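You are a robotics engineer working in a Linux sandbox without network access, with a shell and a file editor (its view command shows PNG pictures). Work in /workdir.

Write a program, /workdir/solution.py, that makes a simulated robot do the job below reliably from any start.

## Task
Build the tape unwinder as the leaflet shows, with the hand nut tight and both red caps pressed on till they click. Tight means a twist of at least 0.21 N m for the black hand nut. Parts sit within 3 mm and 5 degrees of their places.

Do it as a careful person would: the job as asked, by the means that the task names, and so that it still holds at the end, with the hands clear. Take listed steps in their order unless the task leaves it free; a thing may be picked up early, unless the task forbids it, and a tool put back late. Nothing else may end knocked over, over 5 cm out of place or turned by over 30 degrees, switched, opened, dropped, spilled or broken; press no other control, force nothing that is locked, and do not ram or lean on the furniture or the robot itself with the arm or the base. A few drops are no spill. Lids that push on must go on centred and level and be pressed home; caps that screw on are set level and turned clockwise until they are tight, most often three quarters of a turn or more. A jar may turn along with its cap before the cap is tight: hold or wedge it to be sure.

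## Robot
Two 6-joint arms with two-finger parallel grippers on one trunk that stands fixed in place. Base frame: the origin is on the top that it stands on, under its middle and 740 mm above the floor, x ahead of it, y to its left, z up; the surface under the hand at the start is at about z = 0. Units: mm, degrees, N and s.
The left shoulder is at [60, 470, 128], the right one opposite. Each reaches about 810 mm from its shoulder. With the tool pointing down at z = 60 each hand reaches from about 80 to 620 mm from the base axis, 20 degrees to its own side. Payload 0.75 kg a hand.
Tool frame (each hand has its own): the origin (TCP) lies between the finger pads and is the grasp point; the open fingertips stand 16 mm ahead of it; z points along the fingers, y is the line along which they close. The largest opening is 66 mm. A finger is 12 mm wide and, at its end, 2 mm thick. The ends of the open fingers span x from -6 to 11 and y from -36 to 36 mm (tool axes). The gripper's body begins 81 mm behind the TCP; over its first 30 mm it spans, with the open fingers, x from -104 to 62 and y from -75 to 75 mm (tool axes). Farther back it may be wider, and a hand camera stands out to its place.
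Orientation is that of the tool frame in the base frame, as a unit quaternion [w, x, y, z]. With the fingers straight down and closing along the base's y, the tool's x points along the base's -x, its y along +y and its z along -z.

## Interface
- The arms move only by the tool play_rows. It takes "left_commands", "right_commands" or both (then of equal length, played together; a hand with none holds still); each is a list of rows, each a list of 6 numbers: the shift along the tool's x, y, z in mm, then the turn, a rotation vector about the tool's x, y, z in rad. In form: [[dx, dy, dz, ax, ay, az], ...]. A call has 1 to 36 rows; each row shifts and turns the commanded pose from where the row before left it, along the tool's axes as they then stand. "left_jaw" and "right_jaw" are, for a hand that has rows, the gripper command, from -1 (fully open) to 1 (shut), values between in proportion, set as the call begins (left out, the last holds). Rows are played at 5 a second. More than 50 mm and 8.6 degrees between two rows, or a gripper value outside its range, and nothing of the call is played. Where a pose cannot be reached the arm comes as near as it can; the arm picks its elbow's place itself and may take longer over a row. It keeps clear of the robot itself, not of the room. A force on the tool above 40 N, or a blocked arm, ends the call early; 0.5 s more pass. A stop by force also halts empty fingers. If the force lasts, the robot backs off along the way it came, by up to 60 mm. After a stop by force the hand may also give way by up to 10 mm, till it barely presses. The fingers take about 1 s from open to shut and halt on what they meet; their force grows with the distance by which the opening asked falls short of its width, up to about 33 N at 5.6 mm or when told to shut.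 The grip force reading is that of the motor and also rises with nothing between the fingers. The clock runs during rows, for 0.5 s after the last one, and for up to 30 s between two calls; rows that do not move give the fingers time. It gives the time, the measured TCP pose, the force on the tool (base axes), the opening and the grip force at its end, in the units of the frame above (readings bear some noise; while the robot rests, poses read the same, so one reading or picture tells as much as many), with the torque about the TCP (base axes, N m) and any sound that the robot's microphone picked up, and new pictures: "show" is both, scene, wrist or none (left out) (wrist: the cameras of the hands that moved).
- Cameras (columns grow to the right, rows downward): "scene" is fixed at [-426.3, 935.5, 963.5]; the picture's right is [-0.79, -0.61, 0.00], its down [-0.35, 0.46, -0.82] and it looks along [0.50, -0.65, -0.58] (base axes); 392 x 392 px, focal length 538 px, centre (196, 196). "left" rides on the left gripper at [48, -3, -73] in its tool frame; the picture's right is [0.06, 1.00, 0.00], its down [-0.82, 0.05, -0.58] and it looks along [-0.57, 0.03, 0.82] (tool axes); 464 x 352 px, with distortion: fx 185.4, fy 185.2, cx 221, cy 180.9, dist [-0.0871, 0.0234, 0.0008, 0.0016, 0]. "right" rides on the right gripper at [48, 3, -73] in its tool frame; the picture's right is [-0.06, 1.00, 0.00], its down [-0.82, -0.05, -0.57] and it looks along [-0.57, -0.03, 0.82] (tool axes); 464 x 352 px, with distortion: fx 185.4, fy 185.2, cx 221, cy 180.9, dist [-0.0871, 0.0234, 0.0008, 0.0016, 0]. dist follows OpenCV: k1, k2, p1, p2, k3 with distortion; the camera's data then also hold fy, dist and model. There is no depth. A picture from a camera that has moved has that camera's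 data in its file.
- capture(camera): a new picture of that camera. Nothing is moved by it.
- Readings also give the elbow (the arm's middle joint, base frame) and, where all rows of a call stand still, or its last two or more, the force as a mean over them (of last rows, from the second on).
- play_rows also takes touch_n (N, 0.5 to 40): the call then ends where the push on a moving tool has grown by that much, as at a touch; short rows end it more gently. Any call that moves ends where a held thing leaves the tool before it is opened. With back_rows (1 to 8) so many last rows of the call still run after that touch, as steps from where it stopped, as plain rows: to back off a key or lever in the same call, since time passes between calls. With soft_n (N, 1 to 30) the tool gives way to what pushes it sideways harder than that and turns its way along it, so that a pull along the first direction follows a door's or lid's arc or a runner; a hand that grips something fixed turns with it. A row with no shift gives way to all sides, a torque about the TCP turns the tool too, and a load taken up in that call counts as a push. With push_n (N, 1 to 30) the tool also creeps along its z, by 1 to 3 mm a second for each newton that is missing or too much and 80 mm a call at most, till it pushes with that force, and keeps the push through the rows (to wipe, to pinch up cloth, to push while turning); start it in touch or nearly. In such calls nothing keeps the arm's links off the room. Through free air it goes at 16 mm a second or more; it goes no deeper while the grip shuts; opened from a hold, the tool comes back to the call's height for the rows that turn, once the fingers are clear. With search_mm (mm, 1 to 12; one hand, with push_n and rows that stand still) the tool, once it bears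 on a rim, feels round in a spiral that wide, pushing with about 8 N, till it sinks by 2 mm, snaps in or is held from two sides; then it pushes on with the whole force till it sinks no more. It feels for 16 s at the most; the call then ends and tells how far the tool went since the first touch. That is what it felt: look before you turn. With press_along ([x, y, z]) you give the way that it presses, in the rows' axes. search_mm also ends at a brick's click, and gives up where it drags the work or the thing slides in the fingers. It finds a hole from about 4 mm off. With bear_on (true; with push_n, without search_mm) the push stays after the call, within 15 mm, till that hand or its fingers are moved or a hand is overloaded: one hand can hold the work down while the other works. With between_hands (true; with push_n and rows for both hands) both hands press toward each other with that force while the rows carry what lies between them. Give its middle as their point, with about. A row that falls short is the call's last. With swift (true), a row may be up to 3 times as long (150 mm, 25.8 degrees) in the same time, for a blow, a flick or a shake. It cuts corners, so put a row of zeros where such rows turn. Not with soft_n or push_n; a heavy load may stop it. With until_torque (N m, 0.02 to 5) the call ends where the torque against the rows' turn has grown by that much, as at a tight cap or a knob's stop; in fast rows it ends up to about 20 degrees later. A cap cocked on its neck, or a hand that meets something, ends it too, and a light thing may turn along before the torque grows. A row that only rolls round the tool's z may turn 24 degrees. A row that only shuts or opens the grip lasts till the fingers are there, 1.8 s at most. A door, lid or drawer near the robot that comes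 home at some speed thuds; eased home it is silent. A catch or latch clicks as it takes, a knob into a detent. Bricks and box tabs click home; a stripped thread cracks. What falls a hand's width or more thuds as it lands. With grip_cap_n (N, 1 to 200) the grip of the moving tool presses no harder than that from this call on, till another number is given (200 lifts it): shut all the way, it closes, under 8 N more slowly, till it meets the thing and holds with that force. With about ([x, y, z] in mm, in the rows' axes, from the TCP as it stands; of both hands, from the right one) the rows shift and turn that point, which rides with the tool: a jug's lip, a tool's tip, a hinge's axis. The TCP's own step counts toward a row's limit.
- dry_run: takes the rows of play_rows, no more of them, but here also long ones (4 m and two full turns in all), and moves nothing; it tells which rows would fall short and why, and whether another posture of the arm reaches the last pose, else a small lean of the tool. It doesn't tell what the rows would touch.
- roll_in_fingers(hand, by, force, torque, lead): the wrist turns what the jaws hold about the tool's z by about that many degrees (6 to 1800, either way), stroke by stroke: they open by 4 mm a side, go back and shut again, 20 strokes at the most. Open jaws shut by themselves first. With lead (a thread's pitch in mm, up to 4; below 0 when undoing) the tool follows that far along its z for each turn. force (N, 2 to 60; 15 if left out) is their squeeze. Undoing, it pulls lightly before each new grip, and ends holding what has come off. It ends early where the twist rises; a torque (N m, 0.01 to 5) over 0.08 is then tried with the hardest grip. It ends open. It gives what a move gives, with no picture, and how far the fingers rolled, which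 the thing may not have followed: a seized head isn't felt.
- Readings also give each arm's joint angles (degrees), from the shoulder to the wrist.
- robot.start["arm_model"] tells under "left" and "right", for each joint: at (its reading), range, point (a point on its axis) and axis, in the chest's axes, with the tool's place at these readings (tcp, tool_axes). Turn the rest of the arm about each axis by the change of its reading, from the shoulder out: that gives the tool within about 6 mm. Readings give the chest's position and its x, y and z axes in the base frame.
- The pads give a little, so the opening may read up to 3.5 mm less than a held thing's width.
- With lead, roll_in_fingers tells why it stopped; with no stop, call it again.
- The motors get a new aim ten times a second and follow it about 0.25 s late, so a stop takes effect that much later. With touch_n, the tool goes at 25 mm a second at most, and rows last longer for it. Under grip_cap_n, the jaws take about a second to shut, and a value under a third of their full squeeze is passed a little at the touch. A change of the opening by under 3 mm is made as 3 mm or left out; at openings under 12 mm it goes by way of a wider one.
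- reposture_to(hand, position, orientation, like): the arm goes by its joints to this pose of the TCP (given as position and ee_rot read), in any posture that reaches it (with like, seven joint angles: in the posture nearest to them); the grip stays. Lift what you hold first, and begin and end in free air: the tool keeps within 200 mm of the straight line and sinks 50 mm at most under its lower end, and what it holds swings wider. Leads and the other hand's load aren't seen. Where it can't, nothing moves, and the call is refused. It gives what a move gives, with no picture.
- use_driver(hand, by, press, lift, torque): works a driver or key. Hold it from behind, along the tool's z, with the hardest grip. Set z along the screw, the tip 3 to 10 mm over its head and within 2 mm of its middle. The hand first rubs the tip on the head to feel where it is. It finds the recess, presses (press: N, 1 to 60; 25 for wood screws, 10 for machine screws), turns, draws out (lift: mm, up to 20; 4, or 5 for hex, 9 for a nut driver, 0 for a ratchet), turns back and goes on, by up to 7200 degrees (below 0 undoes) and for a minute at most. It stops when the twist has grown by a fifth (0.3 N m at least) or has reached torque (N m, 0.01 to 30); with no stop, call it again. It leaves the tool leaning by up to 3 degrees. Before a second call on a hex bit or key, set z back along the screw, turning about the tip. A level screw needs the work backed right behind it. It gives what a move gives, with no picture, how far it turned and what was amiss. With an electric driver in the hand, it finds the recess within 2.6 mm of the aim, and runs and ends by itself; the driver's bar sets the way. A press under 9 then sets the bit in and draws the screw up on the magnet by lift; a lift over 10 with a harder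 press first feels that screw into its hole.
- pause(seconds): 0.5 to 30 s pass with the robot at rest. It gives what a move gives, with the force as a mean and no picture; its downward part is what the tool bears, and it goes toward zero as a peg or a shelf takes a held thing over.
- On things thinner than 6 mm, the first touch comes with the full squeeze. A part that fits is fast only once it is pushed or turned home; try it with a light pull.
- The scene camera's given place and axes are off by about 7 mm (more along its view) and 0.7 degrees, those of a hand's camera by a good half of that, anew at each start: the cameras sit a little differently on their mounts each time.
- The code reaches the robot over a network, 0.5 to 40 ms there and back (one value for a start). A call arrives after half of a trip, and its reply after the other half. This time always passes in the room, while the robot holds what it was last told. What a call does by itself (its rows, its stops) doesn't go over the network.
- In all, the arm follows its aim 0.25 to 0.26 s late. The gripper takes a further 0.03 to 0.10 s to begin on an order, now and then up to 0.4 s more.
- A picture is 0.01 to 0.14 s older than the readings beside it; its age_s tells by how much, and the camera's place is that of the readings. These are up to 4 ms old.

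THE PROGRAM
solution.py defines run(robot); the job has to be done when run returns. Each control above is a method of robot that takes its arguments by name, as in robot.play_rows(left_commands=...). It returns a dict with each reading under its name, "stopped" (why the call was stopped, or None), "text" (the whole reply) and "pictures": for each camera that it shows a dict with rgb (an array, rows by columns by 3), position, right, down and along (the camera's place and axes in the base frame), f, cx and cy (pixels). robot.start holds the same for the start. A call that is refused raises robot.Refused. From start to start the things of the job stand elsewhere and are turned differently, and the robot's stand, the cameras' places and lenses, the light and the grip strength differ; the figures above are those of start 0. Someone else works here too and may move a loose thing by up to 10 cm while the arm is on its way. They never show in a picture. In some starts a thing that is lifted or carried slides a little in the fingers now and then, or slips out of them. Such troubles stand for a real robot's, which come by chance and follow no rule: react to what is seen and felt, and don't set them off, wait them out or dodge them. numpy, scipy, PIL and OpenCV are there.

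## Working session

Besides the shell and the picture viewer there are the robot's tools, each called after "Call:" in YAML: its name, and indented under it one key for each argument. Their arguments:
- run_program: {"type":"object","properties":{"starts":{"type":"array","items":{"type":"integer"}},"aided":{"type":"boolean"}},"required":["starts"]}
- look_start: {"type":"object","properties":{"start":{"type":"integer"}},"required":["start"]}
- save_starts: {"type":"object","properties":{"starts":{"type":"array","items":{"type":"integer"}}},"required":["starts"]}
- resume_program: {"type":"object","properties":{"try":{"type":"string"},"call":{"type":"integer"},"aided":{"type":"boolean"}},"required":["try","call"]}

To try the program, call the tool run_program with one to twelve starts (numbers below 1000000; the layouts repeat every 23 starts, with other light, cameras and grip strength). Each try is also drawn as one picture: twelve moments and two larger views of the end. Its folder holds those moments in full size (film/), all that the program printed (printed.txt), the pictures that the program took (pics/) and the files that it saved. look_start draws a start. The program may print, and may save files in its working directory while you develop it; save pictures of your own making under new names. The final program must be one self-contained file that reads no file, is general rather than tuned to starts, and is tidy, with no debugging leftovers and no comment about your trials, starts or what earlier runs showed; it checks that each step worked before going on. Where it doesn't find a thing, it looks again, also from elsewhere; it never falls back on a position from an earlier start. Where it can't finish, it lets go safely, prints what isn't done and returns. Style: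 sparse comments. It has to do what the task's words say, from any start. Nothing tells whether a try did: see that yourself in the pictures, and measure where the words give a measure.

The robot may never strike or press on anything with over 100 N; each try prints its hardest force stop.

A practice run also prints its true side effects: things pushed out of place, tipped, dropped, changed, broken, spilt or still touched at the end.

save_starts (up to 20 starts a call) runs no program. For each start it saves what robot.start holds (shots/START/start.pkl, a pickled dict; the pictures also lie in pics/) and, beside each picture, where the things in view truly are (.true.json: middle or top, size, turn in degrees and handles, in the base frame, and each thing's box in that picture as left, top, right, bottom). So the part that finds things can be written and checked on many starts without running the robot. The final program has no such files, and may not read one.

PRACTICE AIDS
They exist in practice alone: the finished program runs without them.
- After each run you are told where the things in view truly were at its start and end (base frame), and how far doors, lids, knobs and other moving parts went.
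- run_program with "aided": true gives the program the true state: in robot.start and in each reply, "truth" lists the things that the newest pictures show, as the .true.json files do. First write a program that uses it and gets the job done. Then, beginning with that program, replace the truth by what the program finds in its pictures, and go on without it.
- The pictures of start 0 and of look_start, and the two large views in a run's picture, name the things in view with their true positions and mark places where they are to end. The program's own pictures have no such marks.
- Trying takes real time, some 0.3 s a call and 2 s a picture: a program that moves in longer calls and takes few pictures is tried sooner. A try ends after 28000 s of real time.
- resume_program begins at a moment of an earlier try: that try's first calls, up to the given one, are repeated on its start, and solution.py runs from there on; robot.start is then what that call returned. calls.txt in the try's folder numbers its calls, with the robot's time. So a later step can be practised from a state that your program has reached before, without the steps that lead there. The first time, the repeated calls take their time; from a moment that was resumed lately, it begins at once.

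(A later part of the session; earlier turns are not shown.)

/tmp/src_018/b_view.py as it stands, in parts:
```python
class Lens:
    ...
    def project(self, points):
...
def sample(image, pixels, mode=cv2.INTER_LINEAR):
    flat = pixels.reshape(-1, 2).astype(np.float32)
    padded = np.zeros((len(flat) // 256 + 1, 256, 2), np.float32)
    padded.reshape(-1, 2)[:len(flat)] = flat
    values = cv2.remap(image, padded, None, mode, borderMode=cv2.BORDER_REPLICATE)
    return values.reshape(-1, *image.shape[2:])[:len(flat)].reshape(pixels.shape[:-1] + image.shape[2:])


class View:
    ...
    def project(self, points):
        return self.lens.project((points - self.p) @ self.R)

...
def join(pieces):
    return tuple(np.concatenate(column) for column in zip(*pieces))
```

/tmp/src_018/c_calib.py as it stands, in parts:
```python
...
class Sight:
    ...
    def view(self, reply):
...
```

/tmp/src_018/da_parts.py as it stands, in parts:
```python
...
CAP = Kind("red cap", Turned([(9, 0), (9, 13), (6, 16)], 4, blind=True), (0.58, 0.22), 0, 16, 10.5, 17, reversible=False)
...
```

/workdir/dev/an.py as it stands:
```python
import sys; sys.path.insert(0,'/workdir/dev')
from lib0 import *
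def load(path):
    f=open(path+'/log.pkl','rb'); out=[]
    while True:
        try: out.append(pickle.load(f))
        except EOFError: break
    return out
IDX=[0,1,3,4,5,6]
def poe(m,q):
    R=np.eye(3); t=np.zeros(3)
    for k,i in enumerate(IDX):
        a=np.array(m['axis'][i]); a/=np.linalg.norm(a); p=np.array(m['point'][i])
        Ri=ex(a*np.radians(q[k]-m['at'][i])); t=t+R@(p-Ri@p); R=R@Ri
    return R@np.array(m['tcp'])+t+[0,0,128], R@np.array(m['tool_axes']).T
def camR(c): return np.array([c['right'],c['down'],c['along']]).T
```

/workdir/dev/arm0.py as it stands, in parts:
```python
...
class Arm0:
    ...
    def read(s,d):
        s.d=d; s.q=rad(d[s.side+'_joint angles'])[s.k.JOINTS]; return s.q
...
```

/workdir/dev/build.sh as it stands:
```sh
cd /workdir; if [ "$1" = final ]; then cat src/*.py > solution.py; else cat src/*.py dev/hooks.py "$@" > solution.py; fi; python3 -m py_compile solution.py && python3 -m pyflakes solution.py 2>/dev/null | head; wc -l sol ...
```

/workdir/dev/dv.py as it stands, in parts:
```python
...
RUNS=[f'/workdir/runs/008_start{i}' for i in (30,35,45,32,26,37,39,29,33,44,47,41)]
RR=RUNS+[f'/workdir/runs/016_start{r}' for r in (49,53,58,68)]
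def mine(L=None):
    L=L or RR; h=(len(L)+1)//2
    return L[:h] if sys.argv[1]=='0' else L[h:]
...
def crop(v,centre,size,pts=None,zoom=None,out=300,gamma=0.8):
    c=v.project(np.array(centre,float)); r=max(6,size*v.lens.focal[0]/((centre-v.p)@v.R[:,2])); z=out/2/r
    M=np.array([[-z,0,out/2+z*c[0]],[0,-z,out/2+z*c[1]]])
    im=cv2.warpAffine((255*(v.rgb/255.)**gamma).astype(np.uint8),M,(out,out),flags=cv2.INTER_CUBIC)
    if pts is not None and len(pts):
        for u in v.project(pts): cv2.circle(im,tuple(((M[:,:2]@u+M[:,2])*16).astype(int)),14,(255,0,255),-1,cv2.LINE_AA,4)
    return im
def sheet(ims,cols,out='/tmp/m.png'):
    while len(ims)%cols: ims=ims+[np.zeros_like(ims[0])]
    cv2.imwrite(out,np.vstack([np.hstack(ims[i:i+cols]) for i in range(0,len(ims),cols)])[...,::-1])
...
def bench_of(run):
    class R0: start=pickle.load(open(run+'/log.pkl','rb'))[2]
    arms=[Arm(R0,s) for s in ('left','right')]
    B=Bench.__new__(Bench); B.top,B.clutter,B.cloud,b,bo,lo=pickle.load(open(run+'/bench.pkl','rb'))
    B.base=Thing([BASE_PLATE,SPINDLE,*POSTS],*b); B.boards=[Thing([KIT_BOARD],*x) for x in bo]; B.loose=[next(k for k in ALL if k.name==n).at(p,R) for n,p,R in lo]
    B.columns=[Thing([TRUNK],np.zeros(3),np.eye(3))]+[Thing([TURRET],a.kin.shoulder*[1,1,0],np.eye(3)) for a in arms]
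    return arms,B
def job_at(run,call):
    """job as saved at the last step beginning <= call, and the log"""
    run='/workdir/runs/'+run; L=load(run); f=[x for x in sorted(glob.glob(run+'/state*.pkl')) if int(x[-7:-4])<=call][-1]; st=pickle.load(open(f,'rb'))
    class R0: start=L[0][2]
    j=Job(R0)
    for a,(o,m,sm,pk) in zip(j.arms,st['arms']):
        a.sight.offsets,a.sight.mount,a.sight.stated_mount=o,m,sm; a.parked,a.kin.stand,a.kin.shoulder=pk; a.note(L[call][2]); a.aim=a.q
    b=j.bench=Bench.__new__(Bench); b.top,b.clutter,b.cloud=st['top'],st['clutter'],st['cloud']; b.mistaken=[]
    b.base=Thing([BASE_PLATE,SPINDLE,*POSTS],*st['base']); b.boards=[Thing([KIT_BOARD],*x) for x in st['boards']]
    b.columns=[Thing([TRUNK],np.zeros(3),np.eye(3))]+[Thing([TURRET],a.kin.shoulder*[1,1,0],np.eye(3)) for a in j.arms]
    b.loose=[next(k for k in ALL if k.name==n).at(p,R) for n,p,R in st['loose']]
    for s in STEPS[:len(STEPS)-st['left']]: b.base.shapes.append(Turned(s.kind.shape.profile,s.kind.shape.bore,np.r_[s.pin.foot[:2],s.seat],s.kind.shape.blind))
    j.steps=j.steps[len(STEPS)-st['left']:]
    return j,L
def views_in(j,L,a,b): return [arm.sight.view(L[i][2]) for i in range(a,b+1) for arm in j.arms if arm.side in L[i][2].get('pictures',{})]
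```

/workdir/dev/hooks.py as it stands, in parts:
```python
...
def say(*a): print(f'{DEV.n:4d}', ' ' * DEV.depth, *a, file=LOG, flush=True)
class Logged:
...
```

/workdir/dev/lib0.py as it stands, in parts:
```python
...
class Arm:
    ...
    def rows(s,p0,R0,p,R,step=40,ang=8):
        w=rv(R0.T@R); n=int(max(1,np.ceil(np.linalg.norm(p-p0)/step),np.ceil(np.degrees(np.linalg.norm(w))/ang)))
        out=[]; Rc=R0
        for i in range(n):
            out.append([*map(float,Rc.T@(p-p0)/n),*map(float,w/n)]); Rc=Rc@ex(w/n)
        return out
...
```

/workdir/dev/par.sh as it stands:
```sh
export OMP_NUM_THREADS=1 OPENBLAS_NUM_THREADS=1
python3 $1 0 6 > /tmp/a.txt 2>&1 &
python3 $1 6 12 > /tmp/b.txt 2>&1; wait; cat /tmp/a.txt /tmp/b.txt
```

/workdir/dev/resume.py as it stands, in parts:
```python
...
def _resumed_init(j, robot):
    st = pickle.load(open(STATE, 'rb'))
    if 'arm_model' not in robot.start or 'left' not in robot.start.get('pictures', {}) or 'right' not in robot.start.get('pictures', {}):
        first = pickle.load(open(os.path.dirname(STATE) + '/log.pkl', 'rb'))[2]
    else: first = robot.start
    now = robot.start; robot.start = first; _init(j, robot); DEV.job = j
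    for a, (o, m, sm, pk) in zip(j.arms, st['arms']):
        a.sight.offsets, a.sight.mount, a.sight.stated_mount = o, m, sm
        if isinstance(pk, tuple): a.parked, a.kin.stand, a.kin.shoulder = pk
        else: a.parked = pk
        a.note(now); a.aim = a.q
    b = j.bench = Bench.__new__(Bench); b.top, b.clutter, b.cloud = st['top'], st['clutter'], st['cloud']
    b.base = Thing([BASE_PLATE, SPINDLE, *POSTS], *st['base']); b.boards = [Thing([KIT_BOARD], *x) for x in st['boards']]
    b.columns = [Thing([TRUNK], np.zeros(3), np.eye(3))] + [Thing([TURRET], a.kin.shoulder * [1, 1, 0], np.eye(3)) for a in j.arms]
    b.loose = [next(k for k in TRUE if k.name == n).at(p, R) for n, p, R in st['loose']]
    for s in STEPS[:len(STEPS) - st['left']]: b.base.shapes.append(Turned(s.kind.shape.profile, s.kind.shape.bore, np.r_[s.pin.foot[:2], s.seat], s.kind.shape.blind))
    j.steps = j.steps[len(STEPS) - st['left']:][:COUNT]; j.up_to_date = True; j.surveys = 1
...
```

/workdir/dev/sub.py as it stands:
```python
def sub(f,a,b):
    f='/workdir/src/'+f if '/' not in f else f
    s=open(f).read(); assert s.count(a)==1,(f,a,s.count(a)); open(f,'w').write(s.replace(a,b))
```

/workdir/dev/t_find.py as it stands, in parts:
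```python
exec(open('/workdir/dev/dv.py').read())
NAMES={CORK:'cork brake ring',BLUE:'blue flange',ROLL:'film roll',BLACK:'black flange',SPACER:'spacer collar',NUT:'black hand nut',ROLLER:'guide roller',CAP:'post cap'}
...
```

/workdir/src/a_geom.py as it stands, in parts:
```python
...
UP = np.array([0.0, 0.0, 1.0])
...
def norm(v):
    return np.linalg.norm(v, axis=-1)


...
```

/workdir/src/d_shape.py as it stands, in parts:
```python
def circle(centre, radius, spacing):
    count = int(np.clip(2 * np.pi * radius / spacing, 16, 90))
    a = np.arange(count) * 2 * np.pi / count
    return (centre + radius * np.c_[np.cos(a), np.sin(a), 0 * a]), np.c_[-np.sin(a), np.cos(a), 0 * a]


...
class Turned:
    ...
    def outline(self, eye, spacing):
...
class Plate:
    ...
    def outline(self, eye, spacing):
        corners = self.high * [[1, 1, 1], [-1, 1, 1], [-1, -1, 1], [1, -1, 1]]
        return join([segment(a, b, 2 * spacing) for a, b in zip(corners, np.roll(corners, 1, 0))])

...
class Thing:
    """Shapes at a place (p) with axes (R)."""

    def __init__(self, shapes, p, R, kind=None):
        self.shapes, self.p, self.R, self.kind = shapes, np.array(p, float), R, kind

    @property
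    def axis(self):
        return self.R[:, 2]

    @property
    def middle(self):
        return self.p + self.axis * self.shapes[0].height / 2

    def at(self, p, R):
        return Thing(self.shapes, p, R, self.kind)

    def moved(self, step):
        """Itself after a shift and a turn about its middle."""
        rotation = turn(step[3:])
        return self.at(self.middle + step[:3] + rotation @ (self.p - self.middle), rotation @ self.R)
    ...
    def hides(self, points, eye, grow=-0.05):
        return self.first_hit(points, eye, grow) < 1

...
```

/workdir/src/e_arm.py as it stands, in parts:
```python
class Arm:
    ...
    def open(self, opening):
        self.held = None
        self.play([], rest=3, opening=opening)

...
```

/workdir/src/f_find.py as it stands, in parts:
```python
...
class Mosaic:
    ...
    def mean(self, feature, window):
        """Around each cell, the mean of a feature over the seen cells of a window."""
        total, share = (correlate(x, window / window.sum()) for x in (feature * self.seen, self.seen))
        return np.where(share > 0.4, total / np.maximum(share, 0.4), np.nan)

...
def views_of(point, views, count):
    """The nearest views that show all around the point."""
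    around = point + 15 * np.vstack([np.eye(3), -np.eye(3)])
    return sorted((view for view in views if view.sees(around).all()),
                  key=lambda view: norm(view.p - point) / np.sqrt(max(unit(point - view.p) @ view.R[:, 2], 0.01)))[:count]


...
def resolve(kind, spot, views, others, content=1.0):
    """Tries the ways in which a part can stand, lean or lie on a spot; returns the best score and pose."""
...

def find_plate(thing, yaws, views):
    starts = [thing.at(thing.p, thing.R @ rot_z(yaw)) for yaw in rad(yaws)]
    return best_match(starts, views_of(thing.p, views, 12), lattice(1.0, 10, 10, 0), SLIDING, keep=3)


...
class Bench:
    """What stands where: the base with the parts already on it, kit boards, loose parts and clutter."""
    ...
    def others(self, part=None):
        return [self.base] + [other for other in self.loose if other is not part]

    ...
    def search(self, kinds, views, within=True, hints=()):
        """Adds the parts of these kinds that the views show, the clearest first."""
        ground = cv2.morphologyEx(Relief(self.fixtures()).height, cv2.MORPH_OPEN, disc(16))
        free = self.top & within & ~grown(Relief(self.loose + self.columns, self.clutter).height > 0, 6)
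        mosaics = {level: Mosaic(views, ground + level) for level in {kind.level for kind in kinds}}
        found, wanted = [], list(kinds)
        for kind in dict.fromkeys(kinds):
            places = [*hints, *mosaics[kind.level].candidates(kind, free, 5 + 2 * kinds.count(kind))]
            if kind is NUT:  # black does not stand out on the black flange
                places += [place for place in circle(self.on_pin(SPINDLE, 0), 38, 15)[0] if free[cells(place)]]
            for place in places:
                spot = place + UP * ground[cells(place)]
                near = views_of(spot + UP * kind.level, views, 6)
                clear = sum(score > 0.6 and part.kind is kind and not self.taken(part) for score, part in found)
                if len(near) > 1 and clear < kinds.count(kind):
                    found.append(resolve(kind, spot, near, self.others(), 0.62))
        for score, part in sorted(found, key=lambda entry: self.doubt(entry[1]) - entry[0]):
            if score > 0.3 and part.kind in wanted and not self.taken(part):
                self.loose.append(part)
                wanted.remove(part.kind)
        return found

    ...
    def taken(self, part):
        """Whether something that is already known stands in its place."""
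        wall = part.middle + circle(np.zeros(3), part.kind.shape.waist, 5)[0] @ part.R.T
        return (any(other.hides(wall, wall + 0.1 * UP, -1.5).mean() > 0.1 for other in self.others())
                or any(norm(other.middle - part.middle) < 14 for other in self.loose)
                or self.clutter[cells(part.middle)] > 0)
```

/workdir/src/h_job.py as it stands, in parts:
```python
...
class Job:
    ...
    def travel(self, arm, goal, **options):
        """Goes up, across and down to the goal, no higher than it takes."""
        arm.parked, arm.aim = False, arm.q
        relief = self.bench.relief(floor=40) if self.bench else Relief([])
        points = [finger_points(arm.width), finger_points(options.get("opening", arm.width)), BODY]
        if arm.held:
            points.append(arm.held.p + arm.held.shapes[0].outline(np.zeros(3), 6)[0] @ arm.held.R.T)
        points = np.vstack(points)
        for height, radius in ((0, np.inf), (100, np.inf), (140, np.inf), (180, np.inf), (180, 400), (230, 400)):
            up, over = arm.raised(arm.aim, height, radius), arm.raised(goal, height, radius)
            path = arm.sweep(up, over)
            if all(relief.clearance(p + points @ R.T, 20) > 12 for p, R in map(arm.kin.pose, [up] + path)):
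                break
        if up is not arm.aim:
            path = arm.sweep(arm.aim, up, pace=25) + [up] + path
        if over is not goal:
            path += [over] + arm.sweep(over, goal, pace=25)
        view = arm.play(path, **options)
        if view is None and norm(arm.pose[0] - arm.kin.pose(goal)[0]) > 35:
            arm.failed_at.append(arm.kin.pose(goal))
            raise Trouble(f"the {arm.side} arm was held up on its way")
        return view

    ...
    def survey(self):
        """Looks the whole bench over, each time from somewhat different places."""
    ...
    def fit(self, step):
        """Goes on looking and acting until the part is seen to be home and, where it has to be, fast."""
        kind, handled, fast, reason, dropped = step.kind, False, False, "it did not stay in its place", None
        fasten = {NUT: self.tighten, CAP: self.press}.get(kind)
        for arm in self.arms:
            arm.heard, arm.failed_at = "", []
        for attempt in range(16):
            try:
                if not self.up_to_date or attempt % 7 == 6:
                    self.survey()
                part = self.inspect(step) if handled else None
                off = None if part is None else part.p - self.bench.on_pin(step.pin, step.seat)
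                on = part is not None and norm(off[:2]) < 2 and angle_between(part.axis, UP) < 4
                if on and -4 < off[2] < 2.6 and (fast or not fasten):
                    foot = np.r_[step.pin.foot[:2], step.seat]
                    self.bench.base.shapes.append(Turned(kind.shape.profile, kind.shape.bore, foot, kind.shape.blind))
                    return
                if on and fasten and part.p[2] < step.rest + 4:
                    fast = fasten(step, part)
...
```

```bash
cd /workdir && sed -i 's/failed_at/tried/g' src/*.py && python3 - <<'E'
exec(open('dev/sub.py').read())
sub('h_job.py','''        for attempt in range(16):
            try:
                if not self.up_to_date or attempt % 7 == 6:
                    self.survey()
''','''        for attempt in range(16):
            try:
                if not self.up_to_date or attempt % 7 == 6:
                    self.survey()
''')
sub('/workdir/dev/dv.py',"b.mistaken=[]","b.doubts=[]")
sub('/workdir/dev/dv.py',"RR=RUNS+[f'/workdir/runs/016_start{r}' for r in (49,53,58,68)]","RR=RUNS+[f'/workdir/runs/016_start{r}' for r in (49,53,58,68)]+[f'/workdir/runs/018_start{r}' for r in (73,75,78,79,81,83,84,85,87,89,90)]")
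sub('/workdir/dev/resume.py',"b = j.bench = Bench.__new__(Bench);","b = j.bench = Bench.__new__(Bench); b.doubts = [];")
E
cat > dev/drops.py <<'E'
# practice only: lets go of the part at random moments, to exercise the recovery
DROP_SHARE = 0.35
_plain = Logged.__getattr__
def _dropping(s, n):
    f = _plain(s, n)
    if n != 'play_rows': return f
    def g(**k):
        side = 'left' if 'left_commands' in k else 'right'; arm = next(a for a in DEV.job.arms if a.side == side); rows = k[side + '_commands']
        if not hasattr(DEV, 'rng'): DEV.rng = np.random.default_rng(int(abs(sum(s.start['right_position']) + sum(s.start['left_wrist_force'])) * 1000)); DEV.fuse = None; DEV.step = None
        if DEV.step != len(DEV.job.steps):
            DEV.step = len(DEV.job.steps); DEV.fuse = int(DEV.rng.integers(2, 42)) if DEV.rng.random() < DROP_SHARE * (1.3 if DEV.step <= 6 else 0.8) else None
        if arm.held and DEV.fuse is not None and len(rows) > 3 and side + '_jaw' not in k and 'push_n' not in k and 'touch_n' not in k:
            if DEV.fuse < len(rows):
                m, DEV.fuse = DEV.fuse, None
                if m: s.r.play_rows(**{side + '_commands': rows[:m]})
                s.r.play_rows(**{side + '_commands': [[0.0] * 6] * 2, side + '_jaw': 1 - (arm.width + 5) / 33})
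                d = f(**{side + '_commands': [[0.0] * 6] * 3, side + '_jaw': 1.0, 'show': k['show']})
                say('INJECTED DROP at', d[side + '_position'], 'width', d[side + '_grip_width'])
                return dict(d, stopped='the held thing left the tool')
            DEV.fuse -= len(rows)
        return f(**k)
    return g
Logged.__getattr__ = _dropping
E
time bash dev/par.sh dev/t_find.py
```

```text
Still running in the background as job /tmp/bash_jobs.1000/e33994d7be09 (pid 5259).
```

```bash
cat /tmp/bash_jobs.1000/e33994d7be09/stdout /tmp/bash_jobs.1000/e33994d7be09/stderr | cut -c1-260
```

```text
08_start30 base [1.39 1.26] 0.4 0.64 boards [1.68 0.63 2.24 0.62] t 7 26
    cork 0.74 f0.00 | blue 0.68 f0.00 | film 0.77[8/8] f0.00 | black 0.74 f0.00 | spacer 0.68 f0.00 | nut 0.79 f0.00 | roller 0.70 0.42[88/90] f0.35 | cap 0.48 0.68 f0.00
08_start35 base [-0.53  2.3 ] 0.7 0.6 boards [4.94 0.57 2.17 0.53] t 5 31
    cork 0.66 f0.00 | blue 0.69[8/8] f0.00 | film 0.71[7/7] f0.00 | black 0.73[12/11] f0.00 | spacer 0.70 f0.00 | nut 0.77 f0.00 | roller 0.62 0.46[88/90] f0.31 | cap 0.62 0.33[76/90] f0.00
08_start45 base [-2.6  -1.66] -0.5 0.64 boards [5.45 0.54 3.   0.5 ] t 6 79
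    cork 0.74 f0.00 | blue 0.70 f0.00 | film 0.75[6/6] f0.00 | black 0.64 f0.00 | spacer 0.75 f0.00 | nut 0.52[50/49] f0.32 | roller 0.69 0.72 f0.00 | cap 0.66 0.53 f0.00
08_start32 base [ 2.2  -3.41] -0.0 0.66 boards [4.98 0.65 3.66 0.57] t 8 30
    cork 0.65 f0.00 | blue 0.68 f0.00 | film 0.78 f0.00 | black 0.76 f0.00 | spacer 0.73 f0.00 | nut 0.81 f0.00 | roller 0.48[89/90] 0.68 f0.36 | cap 0.57 0.69 f0.00
08_start26 base [ 1.54 -0.32] 0.5 0.63 boards [1.76 0.64 2.54 0.49] t 8 16
    cork 0.70 f0.00 | blue 0.75 f0.00 | film 0.77 f0.00 | black 0.70 f0.00 | spacer 0.63[23/26] f0.00 | nut 0.73 f0.00 | roller 0.72 0.68 f0.00 | cap 0.60 0.57 f0.00
08_start37 base [1.46 0.36] 0.1 0.62 boards [2.91 0.46 1.12 0.51] t 7 24
    cork 0.71[11/12] f0.00 | blue 0.66 f0.00 | film 0.73 f0.00 | black 0.60 f0.00 | spacer 0.73 f0.00 | nut 0.67 f0.00 | roller 0.67 0.67 f0.00 | cap 0.56 0.54 f0.00
08_start39 base [2.98 2.55] 0.8 0.62 boards [4.19 0.55 3.89 0.61] t 7 46
    cork 0.70 f0.00 | blue 0.65 f0.00 | film 0.68[6/7] f0.00 | black 0.50[9/13] f0.30 | spacer 0.53 f0.39 | nut 0.76 f0.00 | roller 0.64 0.68 f0.00 | cap 0.52 0.58 f0.00
08_start29 base [-1.4  -0.89] -0.1 0.59 boards [1.04 0.44 1.78 0.56] t 7 18
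    cork 0.72 f0.00 | blue 0.63 f0.00 | film 0.72 f0.00 | black 0.60 f0.00 | spacer 0.60 f0.00 | nut 0.73 f0.00 | roller 0.62 0.65 f0.00 | cap 0.58 0.36[65/90] f0.00
08_start33 base [8.42 0.15] 0.4 0.6 boards [6.9  0.47 9.19 0.42] t 6 32
    cork 0.66 f0.00 | blue 0.57 f0.18 | film 0.74 f0.00 | black 0.60 f0.00 | spacer 0.68 f0.00 | nut 0.73 f0.00 | roller 0.67 0.63 f0.00 | cap 0.43 0.51 f0.44
08_start44 base [0.03 2.8 ] 0.5 0.66 boards [5.07 0.49 7.21 0.57] t 5 28
    cork 0.79 f0.00 | blue 0.64 f0.00 | film 0.73 f0.00 | black 0.66 f0.00 | spacer 0.73 f0.00 | nut 0.71 f0.00 | roller 0.69 0.41[87/90] f0.25 | cap 0.65 0.51 f0.00
08_start47 base [ 0.01 -2.57] -0.3 0.63 boards [4.12 0.47 1.59 0.53] t 7 15
    cork 0.74 f0.00 | blue 0.61 f0.00 | film 0.70 f0.00 | black 0.73 f0.00 | spacer 0.68 f0.00 | nut 0.77 f0.00 | roller 0.67 0.66 f0.00 | cap 0.55 0.63 f0.00
08_start41 base [-1.35 -3.69] -0.6 0.64 boards [6.83 0.71 3.98 0.59] t 8 29
    cork 0.69 f0.00 | blue 0.76 f0.00 | film 0.81 f0.00 | black 0.75 f0.00 | spacer 0.74 f0.00 | nut 0.80 f0.00 | roller 0.71 0.50[89/90] f0.29 | cap 0.55 0.65 f0.00
16_start49 base [ 1.19 -0.45] 0.5 0.6 boards [2.68 0.62 0.85 0.47] t 8 25
    cork 0.65 f0.00 | blue 0.70 f0.00 | film 0.73 f0.00 | black 0.69 f0.00 | spacer 0.54[23/26] f0.56 | nut 0.70 f0.00 | roller 0.73 0.71 f0.00 | cap 0.61 0.58 f0.00
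16_start53 base [2.07 1.11] 0.5 0.6 boards [2.54 0.67 3.36 0.62] t 8 32
    cork 0.74 f0.00 | blue 0.61 f0.00 | film 0.72[8/8] f0.00 | black 0.76 f0.00 | spacer 0.62 f0.00 | nut 0.77 f0.00 | roller 0.68 0.42[89/90] f0.32 | cap 0.55 0.66 f0.00
16_start58 base [-0.89  2.76] 0.6 0.63 boards [4.81 0.6  2.34 0.57] t 7 31
    cork 0.73 f0.00 | blue 0.69[8/8] f0.00 | film 0.73[7/7] f0.00 | black 0.74[11/11] f0.00 | spacer 0.73 f0.00 | nut 0.77 f0.00 | roller 0.65 0.44[89/90] f0.32 | cap 0.39[99/90] 0.64 f0.00
16_start68 base [-2.77 -1.23] -0.5 0.67 boards [1.99 0.52 5.26 0.57] t 6 69
    cork 0.72 f0.00 | blue 0.73 f0.00 | film 0.75[6/6] f0.00 | black 0.67 f0.00 | spacer 0.73 f0.00 | nut 0.52[49/49] f0.34 | roller 0.70 0.69 f0.00 | cap 0.66 0.54 f0.00
18_start73 base [-7.89  2.18] 0.9 0.63 boards [ 4.79  0.49 10.87  0.54] t 7 32
    cork 0.69 f0.00 | blue 0.70 f0.00 | film 0.78(e12!)[6/6] f0.00 | black 0.68 f0.00 | spacer 0.45[13/31] f0.45 | nut 0.81 f0.00 | roller 0.73 0.72 f0.00 | cap 0.62 0.50 f0.00
18_start75 base [-1.83 -1.46] -0.1 0.62 boards [2.56 0.59 0.91 0.5 ] t 8 12
    cork 0.74 f0.00 | blue 0.64 f0.00 | film 0.72 f0.00 | black 0.70 f0.00 | spacer 0.66 f0.00 | nut 0.77 f0.00 | roller 0.70 0.70 f0.00 | cap 0.67 0.34[71/90] f0.00
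18_start78 base [ 2.48 -2.89] -0.1 0.61 boards [2.75 0.62 2.5  0.57] t 8 37
    cork 0.61 f0.00 | blue 0.66 f0.00 | film 0.74 f0.00 | black 0.69 f0.00 | spacer 0.69 f0.00 | nut 0.76 f0.00 | roller 0.42[81/90] 0.59 f0.41 | cap 0.50 0.57 f0.00
18_start79 base [8.1  0.12] 0.5 0.67 boards [9.44 0.49 6.74 0.51] t 7 19
    cork 0.65 f0.00 | blue 0.66 f0.00 | film 0.80 f0.00 | black 0.66 f0.00 | spacer 0.74 f0.00 | nut 0.77 f0.00 | roller 0.73 0.76 f0.00 | cap 0.61 0.55 f0.00
18_start81 base [-0.46  3.59] 0.7 0.62 boards [5.15 0.58 4.35 0.61] t 7 42
    cork 0.70 f0.00 | blue 0.68[8/8] f0.00 | film 0.73[7/7] f0.00 | black 0.70[11/11] f0.00 | spacer 0.74 f0.00 | nut 0.74 f0.00 | roller 0.66 0.46[90/90] f0.33 | cap 0.37[90/90] 0.60 f0.00
18_start83 base [2.15 1.24] 0.1 0.62 boards [1.63 0.62 5.25 0.43] t 7 29
    cork 0.74[12/12] f0.00 | blue 0.68 f0.00 | film 0.74 f0.00 | black 0.60 f0.35 | spacer 0.69 f0.00 | nut 0.71 f0.00 | roller 0.65 0.65 f0.00 | cap 0.59 0.55 f0.00
18_start84 base [-1.15  1.53] 0.4 0.61 boards [0.27 0.52 3.93 0.53] t 6 56
    cork 0.67 f0.00 | blue 0.68 f0.00 | film 0.77 f0.00 | black 0.58[8/8] f0.38 | spacer 0.73 f0.00 | nut 0.77 f0.00 | roller 0.61 0.40[89/90] f0.33 | cap 0.50 0.60 f0.00
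18_start85 base [2.89 2.92] 0.9 0.65 boards [4.52 0.55 4.09 0.63] t 7 45
    cork 0.77 f0.00 | blue 0.66 f0.00 | film 0.75[6/7] f0.00 | black 0.51[9/13] f0.31 | spacer 0.59 f0.36 | nut 0.78 f0.00 | roller 0.70 0.69 f0.00 | cap 0.56 0.61 f0.00
18_start87 base [-1.62 -4.19] -0.6 0.62 boards [8.55 0.66 4.73 0.52] t 7 30
    cork 0.68 f0.00 | blue 0.68 f0.00 | film 0.78 f0.00 | black 0.76 f0.00 | spacer 0.71 f0.00 | nut 0.77 f0.00 | roller 0.73 0.55[90/90] f0.31 | cap 0.67 0.53 f0.00
18_start89 base [ 0.82 -2.58] -0.0 0.64 boards [3.06 0.53 4.   0.47] t 8 40
    cork 0.56 f0.29 | blue 0.66 f0.00 | film 0.74 f0.00 | black 0.66 f0.00 | spacer 0.73 f0.35 | nut 0.68 f0.00 | roller 0.67 0.42[89/90] f0.35 | cap 0.63 0.58 f0.00
18_start90 base [-0.16  3.13] 0.5 0.7 boards [7.67 0.5  6.35 0.58] t 7 35
    cork 0.79 f0.00 | blue 0.62 f0.00 | film 0.75 f0.00 | black 0.70 f0.00 | spacer 0.71 f0.00 | nut 0.71 f0.00 | roller 0.69 0.47[87/90] f0.24 | cap 0.62 0.51 f0.00

real	10m12.154s
user	18m33.649s
sys	0m3.954s
```

```bash
cd /workdir && time timeout 560 bash dev/par.sh dev/t_plan.py | cut -c1-330
```

```text
start30 9s cork l0.0 | blue l0.0 | film l0.6 | black r2.0/p15/t15 | spacer l0.6 | nut r1.7/p15/t15 | roller r0.1 | roller r5.5/p40/t48 | cap r0.0 | cap r0.0
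start35 11s cork l0.0 | blue l0.5 | film l0.6 | black r2.9/p30/t18 | spacer l0.0 | nut l1.6/p15/t15 | roller r0.0 | roller r6.0/p40/t48 | cap r0.0 | cap r5.0/p45/t31
start45 5s cork l0.0 | blue l0.0 | film l0.6 | black r1.6/p15/t15 | spacer r1.6/p15/t15 | nut r2.8/p15/t35 | roller r0.0 | roller r0.0 | cap r0.0 | cap r0.1
start32 8s cork l0.0 | blue l0.0 | film l0.0 | black r1.6/p15/t15 | spacer l0.0 | nut l1.7/p15/t15 | roller r0.0 | roller r5.9/p40/t49 | cap r0.0 | cap r0.0
start26 4s cork l0.0 | blue l0.0 | film l0.0 | black r1.0 | spacer l2.0/p15/t8 | nut r0.7 | roller r0.5 | roller r0.0 | cap r0.0 | cap r0.0
start37 4s cork l0.6/t11 | blue l0.0 | film l0.1 | black r3.6/p30/t30 | spacer l0.0 | nut l3.1/p30/t30 | roller l0.4 | roller l0.4 | cap r0.0 | cap r0.6
start39 5s cork l1.5/p15/t15 | blue l1.6/p15/t15 | film l1.0 | black r0.6/t9 | spacer l2.5/p15/t15 | nut r0.0 | roller r0.0 | roller r0.0 | cap r0.1 | cap r0.0
start29 6s cork l0.0 | blue l0.0 | film l0.0 | black r1.6/p15/t15 | spacer l0.4 | nut r1.6/p15/t15 | roller r0.1 | roller r0.0 | cap r0.0 | cap r7.2/p30/t36
start33 5s cork l1.6/p15/t15 | blue l0.0 | film l0.0 | black r1.6/p15/t15 | spacer l0.0 | nut r1.5/p15/t15 | roller r0.0 | roller r0.0 | cap r3.6/p30/t30 | cap r0.0
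start44 8s cork l1.9/p15/t15 | blue l2.0/p15/t15 | film l0.9 | black r0.0 | spacer l1.6/p15/t15 | nut r0.0 | roller r0.0 | roller r5.3/p40/t47 | cap r0.3 | cap r0.0
start47 5s cork l1.5/p15/t15 | blue l0.0 | film l0.1 | black r3.2/p30/t30 | spacer l0.0 | nut l1.5/p15/t15 | roller l0.1 | roller r0.0 | cap r0.0 | cap r0.0
start41 8s cork l0.4 | blue l0.0 | film l0.1 | black r1.6/p15/t15 | spacer l0.0 | nut r1.6/p15/t15 | roller r0.0 | roller r6.3/p52/t37 | cap r0.0 | cap r0.0
start49 5s cork l0.0 | blue l0.0 | film l0.0 | black r0.9 | spacer l2.1/p15/t8 | nut r0.6 | roller r0.5 | roller r0.0 | cap r0.0 | cap r0.0
start53 9s cork l0.0 | blue l0.0 | film l0.5 | black r1.9/p15/t15 | spacer l0.6 | nut r1.7/p15/t15 | roller r0.1 | roller r5.5/p40/t49 | cap r0.0 | cap r0.0
start58 15s cork l0.0 | blue l0.6 | film l1.0 | black r2.9/p30/t19 | spacer l0.0 | nut l1.5/p15/t15 | roller r0.0 | roller r6.1/p40/t49 | cap r0.0 | cap r9.2/p90/t9>(436, -476, 9) r5.7/p52/t38
start68 5s cork l0.0 | blue l0.0 | film l0.6 | black r1.8/p15/t15 | spacer r1.6/p15/t15 | nut r2.8/p15/t34 | roller r0.0 | roller r0.0 | cap r0.0 | cap r0.1
start73 5s cork l2.4/p15/t15 | blue l1.6/p15/t15 | film l0.7 | black r0.0 | spacer l1.7/p15 | nut r0.8 | roller r0.0 | roller r2.8/p15/t15 | cap r0.9 | cap r0.0
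start75 7s cork l0.0 | blue l0.0 | film l0.2 | black r1.6/p15/t15 | spacer l0.3 | nut r1.6/p15/t15 | roller r0.0 | roller r0.1 | cap r0.0 | cap FAIL
start78 8s cork l0.0 | blue l0.0 | film l0.0 | black r1.6/p15/t15 | spacer l0.0 | nut l1.7/p15/t15 | roller r0.0 | roller r5.3/p30/t51 | cap r0.0 | cap r0.0
start79 5s cork l1.5/p15/t15 | blue l0.0 | film l0.0 | black r1.5/p15/t15 | spacer l0.0 | nut l1.5/p15/t15 | roller r0.0 | roller r0.0 | cap r3.6/p30/t30 | cap r0.0
start81 15s cork l0.0 | blue l0.6 | film l0.6 | black r2.9/p30/t19 | spacer l0.0 | nut l1.5/p15/t15 | roller r0.0 | roller r6.2/p40/t50 | cap r0.0 | cap r8.8/p90>(436, -463, 9) r5.7/p52/t38
start83 5s cork l0.6/t12 | blue l0.0 | film l0.0 | black r3.4/p30/t30 | spacer l0.0 | nut l3.1/p30/t30 | roller r0.4 | roller l0.4 | cap r0.0 | cap r0.6
start84 9s cork l1.9/p15/t15 | blue l0.0 | film l0.0 | black r3.5/p30/t22 | spacer l0.1 | nut l1.6/p15/t15 | roller r0.0 | roller r5.6/p40/t49 | cap r0.0 | cap r2.2/p15/t15
start85 5s cork l1.5/p15/t15 | blue l1.6/p15/t15 | film l1.0 | black r0.6/t9 | spacer l2.5/p15/t15 | nut r0.0 | roller r0.0 | roller r0.0 | cap r0.1 | cap r0.0
start87 9s cork l0.4 | blue l0.0 | film l0.0 | black r1.6/p15/t15 | spacer l0.0 | nut r1.6/p15/t15 | roller r0.0 | roller r6.3/p52/t38 | cap r0.0 | cap r0.0
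start89 8s cork l0.0 | blue l0.0 | film l0.1 | black r1.5/p15/t15 | spacer l0.0 | nut r1.5/p15/t15 | roller r0.0 | roller r5.8/p40/t49 | cap r0.0 | cap r0.0
start90 8s cork r1.7/p15/t15 | blue l2.0/p15/t15 | film l0.9 | black r0.0 | spacer l1.6/p15/t15 | nut r0.0 | roller r0.0 | roller r5.3/p40/t47 | cap r0.3 | cap r0.0
real	1m50.041s
user	3m10.308s
sys	0m6.457s
```

```bash
cd /workdir && awk '/===== red cap/{f++} f>1' runs/018_start75/log.txt | head -24 | cut -c1-200; awk '/===== red cap/{f++} f>1' runs/018_start81/log.txt | head -18 | cut -c1-200
```

```text
 392  ===== red cap t=1010 real=1639 cpu=87
 395    search 0.39 *0.54 [ 194.82 -421.89    6.05] tilt 93.8 [([198.0, -421.0, 9.0], 90), ([322.0, -45.0, 57.0], 0)]
 398    search *0.55 0.53 [ 194.66 -421.85    8.69] tilt 93.7 [([198.0, -421.0, 9.0], 90), ([322.0, -45.0, 57.0], 0)]
 398   pick right cost 12.7 hold pitch 135 tool tilt 41 hold [-5.42  0.    8.58] goal [ 435.4 -393.9   17. ]
 401    settle 2 miss [-0.09 -0.37 -1.04] 0.4
 405    lower gap -0.4: 12(1.0,0.1)f4 4(-0.0,0.1)f4 -0(0.5,0.6)f4
 407    hold [-4.81 -0.    9.58] [0.73 0.   0.68] moved [-0.49 -0.03  0.73] 1.7 score 0.39>0.46 [([194.0, -421.0, 35.0], 89), ([322.0, -45.0, 57.0], 0)]
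 407   width 16.8
 409    hold [-5.14  0.06 10.05] [ 0.74 -0.    0.67] moved [-0.33  0.06  0.47] 0.5 score 0.51>0.53 [([437.0, -387.0, 70.0], 89), ([322.0, -45.0, 57.0], 0)]
 411    settle 2 miss [-0.92 -0.24 -2.05] 0.3
 415    lower gap 1.5: 4(-1.6,-0.2)f3 2(-1.3,-0.2)f7 2(-1.1,-0.2)f10 1(-0.8,-0.0)f15
 419   set_down -> None
 422    search 0.48 *0.48 [ 431.06 -386.75   18.19] tilt 90.7 [([435.0, -385.0, 17.0], 90), ([322.0, -45.0, 57.0], 0)]
 422   pick right cost 5.8 hold pitch 40 tool tilt 51 hold [-4.75  0.   19.04] goal [255.65 -45.53  50.03]
 425    settle 2 miss [-0.74 -0.21  0.54] 0.3
 429    lower gap 0.1: 11(-0.8,-0.6)f4 4(-0.6,0.2)f4 0(0.0,0.3)f4
 431    hold [-5.42 -0.23 20.09] [ 0.63  0.01 -0.78] moved [-0.81 -0.1   0.6 ] 1.0 score 0.31>0.56 [([432.0, -386.0, 37.0], 90), ([322.0, -45.0, 57.0], 0)]
 431   width 16.8
 433     hold [-5.56 -0.22 20.32] [ 0.62  0.01 -0.78] moved [-0.14  0.01  0.23] 0.2 score 0.68>0.69 [([261.0, -43.0, 95.0], 3), ([322.0, -45.0, 57.0], 0)]
 433     base True [ 0.11 -0.57] -0.12 score 0.64 n 204
 437     settle 4 miss [ 0.32 -0.04 -0.01] 0.3
 438     hold [-5.56 -0.11 20.47] [ 0.62  0.01 -0.79] moved [0.   0.12 0.15] 0.6 score 0.76>0.76 [([259.0, -44.0, 69.0], 1), ([322.0, -45.0, 57.0], 0)]
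 438     base True [0.04 0.1 ] 0.03 score 0.64 n 230
 440    lower gap -0.3: 7(-0.3,0.2)f6 -0(-1.0,-0.3)f8
 416  ===== red cap t=1104 real=1877 cpu=129
 420    search *0.40 0.40 [ 184.58 -308.01    9.17] tilt 90.4 [([185.0, -312.0, 9.0], 90), ([301.0, 15.0, 57.0], 0)]
 420   pick right cost 8.8 hold pitch 90 tool tilt 0 hold [-8.5  0.  11. ] goal [ 433.39 -510.54    9.  ]
 424    settle 3 miss [-0.49  0.5   0.13] 0.2
 428    lower gap -1.0: 12(-0.0,0.8)f5 5(0.0,0.2)f5 -1(-0.2,-0.9)f5
 430    hold [-10.25   0.1    9.89] [ 1.   -0.01 -0.02] moved [-0.91  0.07  0.86] 0.9 score 0.38>0.54 [([183.0, -315.0, 35.0], 89), ([301.0, 15.0, 57.0], 0)]
 430   width 17.0
 432    hold [-10.27   0.13  10.14] [ 1.   -0.01 -0.04] moved [-0.02  0.02  0.25] 1.2 score 0.58>0.59 [([442.0, -502.0, 56.0], 89), ([301.0, 15.0, 57.0], 0)]
 433    settle 1 miss [-0.68 -0.15 -0.2 ] 0.4
 436    lower gap 3.7: 6(0.6,0.0)f4 4(0.9,0.5)f14 4(1.3,0.4)f24
 439   set_down -> None
 442    search 0.48 *0.48 [ 435.9  -502.11   13.62] tilt 88.8 [([437.0, -505.0, 9.0], 90), ([301.0, 15.0, 57.0], 0)]
 442   pick right cost 5.6 hold pitch 40 tool tilt 49 hold [-4.75  0.   19.04] goal [237.47  23.32  50.01]
 445    settle 1 miss [-0.16 -0.32  1.68] 0.7
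 449    lower gap 0.2: 14(0.1,-0.0)f4 4(0.1,0.0)f3 0(0.3,0.1)f3
 451    hold [-5.73 -0.21 19.66] [ 0.67  0.01 -0.74] moved [-0.97 -0.18  0.43] 1.5 score 0.41>0.61 [([432.0, -505.0, 26.0], 91), ([301.0, 15.0, 57.0], 0)]
 451   width 17.0
 453     hold [-5.63 -0.3  20.27] [ 0.65  0.02 -0.76] moved [ 0.1  -0.09  0.61] 1.8 score 0.61>0.69 [([240.0, 18.0, 89.0], 1), ([301.0, 15.0, 57.0], 0)]
```

```bash
cd /workdir && python3 - <<'E'
exec(open('/workdir/dev/dv.py').read())
ims=[]
for run,a,b,spot in (('018_start75',396,398,[195,-422,0.]),('018_start81',417,420,[185,-308,0.]),('018_start75',420,422,[431,-387,8.])):
    j,L=job_at(run,a); V=views_in(j,L,a,b); B=j.bench
    s,p=resolve(CAP,np.array(spot),V,[],0.62); print(s,p.middle,p.axis)
    ims+=[crop(v,p.middle,20,out=280) for v in V[:3]]+[crop(v,p.middle,20,p.outline(v)[0],out=280) for v in V[:3]]
sheet(ims,6)
E
```

```text
0.5550469447547514 [ 194.71 -421.98    8.71] [-0.99 -0.1  -0.06]
0.3960650509771686 [ 184.65 -308.21    8.86] [-1.    0.08 -0.01]
0.48207536565603765 [ 431.15 -386.75   18.08] [-0.71  0.71 -0.  ]
```

View /tmp/m.png

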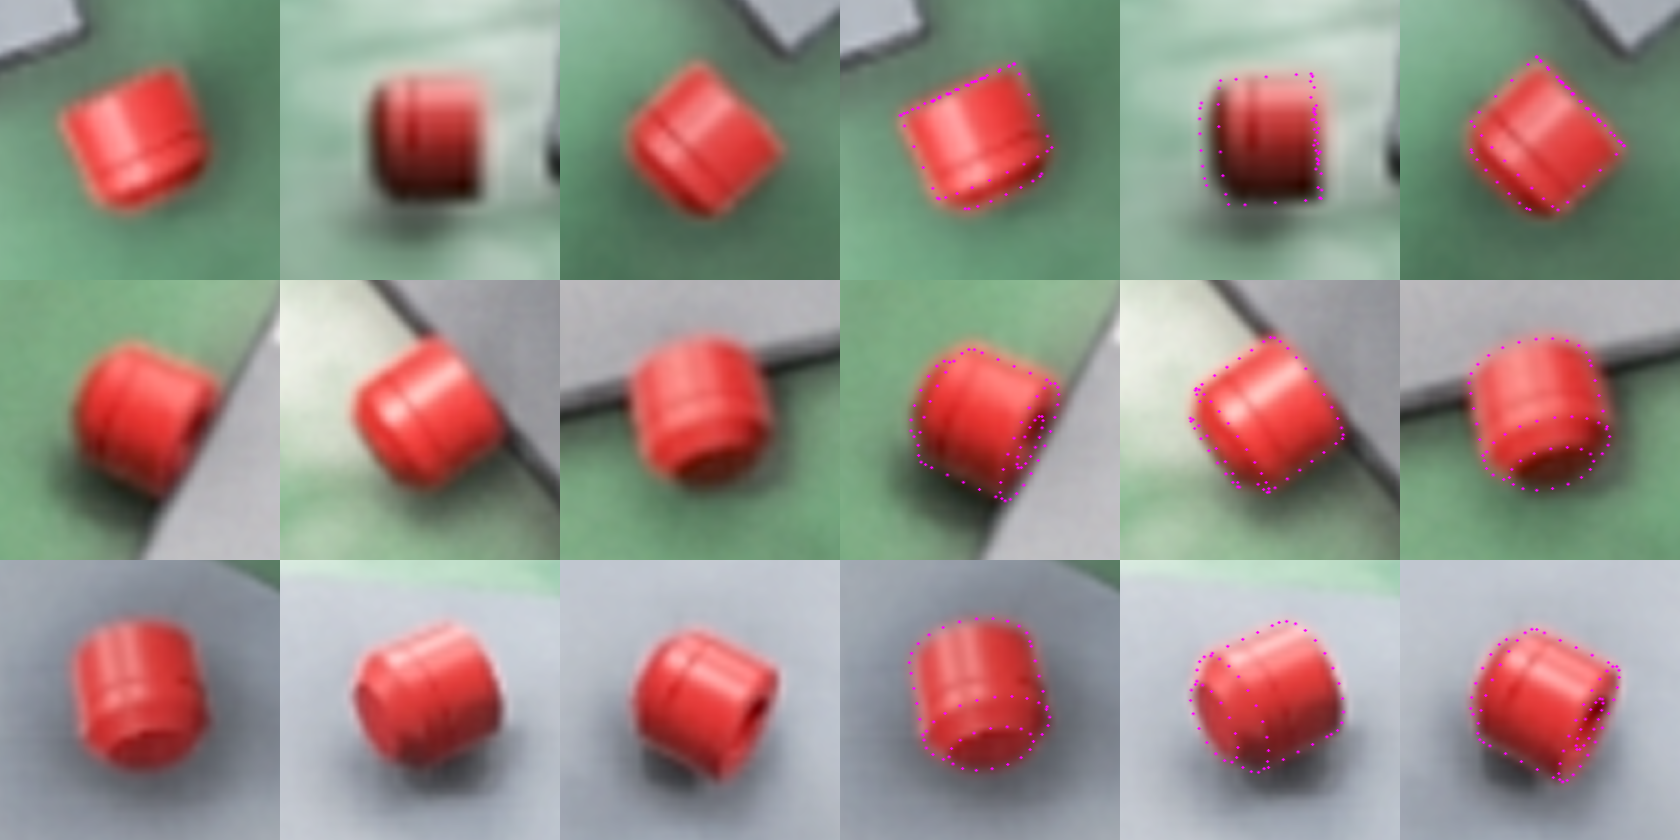

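```bash
cd /workdir && python3 - <<'E'
exec(open('dev/sub.py').read())
sub('f_find.py','''                    found.append(resolve(kind, spot, near, self.others(), 0.62))
''','''                    score, part = resolve(kind, spot, near, self.others(), 0.62)
                    found.append((score + (0 if kind.shade else 0.3 * (coloured_share(part, near) - 0.6)), part))
''')
sub('f_find.py','''def find_plate(''','''def coloured_share(part, views):
    """How much of the part shows in its own colour."""
    colours = np.vstack([sample(view.image, view.project(part.wall)) for view in views]) + 1
    return np.mean(norm(colours[:, :2] / colours.sum(1, keepdims=True) - part.kind.colour) < 0.13)


def find_plate(''')
sub('f_find.py','''        wall = part.middle + circle(np.zeros(3), part.kind.shape.waist, 5)[0] @ part.R.T
        return (any(other.hides(wall, wall + 0.1 * UP, -1.5).mean() > 0.1 for other in self.others())
''','''        return (any(other.hides(part.wall, part.wall + 0.1 * UP, -1.5).mean() > 0.1 for other in self.others())
''')
sub('d_shape.py','''    def at(self, p, R):
        return Thing(self.shapes''','''    @property
    def wall(self):
        """A ring of points inside its material."""
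        return self.middle + circle(np.zeros(3), self.shapes[0].waist, 5)[0] @ self.R.T

    def at(self, p, R):
        return Thing(self.shapes''')
sub('h_job.py','''            arm.heard, arm.tried = "", []
''','''            arm.heard, arm.tried, self.doubts = "", [], []
''')
sub('h_job.py','''            arm.heard, arm.tried, self.doubts = "", [], []
''','''            arm.heard, arm.tried = "", []
''')
E
cat > /tmp/t.py <<'E'
exec(open('/workdir/dev/dv.py').read())
for run in mine():
    S,V,C,truth=survey(run); arms,B=bench_of(run); B2=Bench(C)
    print(run[-7:],' '.join(f'{p.kind.name[:3]} {coloured_share(p,views_of(p.middle,V,6)):.2f}/{coloured_share(p.at(p.p+[-70,0,0],p.R),views_of(p.middle,V,6)):.2f}' for p in B.loose if not p.kind.shade),flush=True)
E
timeout 500 bash dev/par.sh /tmp/t.py; bash dev/build.sh dev/drops.py
```

```text
start30 blu 0.96/0.08 cor 1.00/0.00 red 0.66/0.00 red 0.73/0.00
start35 blu 0.99/0.29 cor 1.00/0.10 red 0.70/0.68 red 0.86/0.00
start45 blu 0.98/0.14 cor 1.00/0.00 red 0.70/0.00 red 0.85/0.00
start32 blu 0.88/0.27 red 0.73/0.00 cor 1.00/0.00 red 0.83/0.00
start26 blu 0.94/0.36 cor 1.00/0.07 red 0.71/0.00 red 0.74/0.00
start37 blu 0.97/0.06 cor 1.00/0.02 red 0.77/0.00 red 0.77/0.00
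start39 blu 1.00/0.01 cor 1.00/0.00 red 0.60/0.00 red 0.77/0.00
start29 blu 0.95/0.32 cor 1.00/0.00 red 0.81/0.00 red 0.92/0.00
start33 blu 0.99/0.03 cor 1.00/0.19 red 0.83/0.00 red 0.88/0.00
start44 blu 0.96/0.08 cor 1.00/0.00 red 0.62/0.00 red 0.74/0.00
start47 blu 0.97/0.38 cor 1.00/0.19 red 0.70/0.00 red 0.85/0.00
start41 blu 0.94/0.23 cor 1.00/0.11 red 0.68/0.00 red 0.88/0.00
start49 blu 0.97/0.36 cor 1.00/0.00 red 0.75/0.00 red 0.80/0.00
start53 blu 0.99/0.12 cor 1.00/0.00 red 0.60/0.00 red 0.61/0.00
start58 blu 1.00/0.31 cor 1.00/0.00 red 0.59/0.59 red 0.82/0.00
start68 blu 1.00/0.10 cor 1.00/0.00 red 0.61/0.00 red 0.71/0.00
start73 blu 0.96/0.36 cor 1.00/0.00 red 0.72/0.00 red 0.66/0.00
start75 blu 0.99/0.28 cor 1.00/0.07 red 0.62/0.00 red 0.94/0.00
start78 blu 0.92/0.25 cor 1.00/0.02 red 0.76/0.00 red 0.72/0.00
start79 blu 0.97/0.03 cor 1.00/0.11 red 0.74/0.00 red 0.82/0.00
start81 blu 1.00/0.22 cor 1.00/0.00 red 0.57/0.57 red 0.72/0.00
start83 blu 0.97/0.09 cor 1.00/0.00 red 0.76/0.00 red 0.76/0.00
start84 blu 0.96/0.32 cor 1.00/0.10 red 0.68/0.00 red 0.72/0.00
start85 blu 1.00/0.01 cor 1.00/0.00 red 0.74/0.00 red 0.72/0.00
start87 blu 0.94/0.24 cor 1.00/0.00 red 0.68/0.00 red 0.94/0.00
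start89 blu 0.99/0.18 red 0.91/0.00 red 0.73/0.00 cor 1.00/0.10
start90 blu 0.96/0.06 cor 1.00/0.00 red 0.73/0.00 red 0.82/0.00
1737 solution.py
```

```bash
cd /workdir && sed -i 's/coloured_share(part, near) - 0.6/coloured_share(part, near) - 0.4/' src/f_find.py && bash dev/build.sh dev/drops.py
```

```text
1737 solution.py
```

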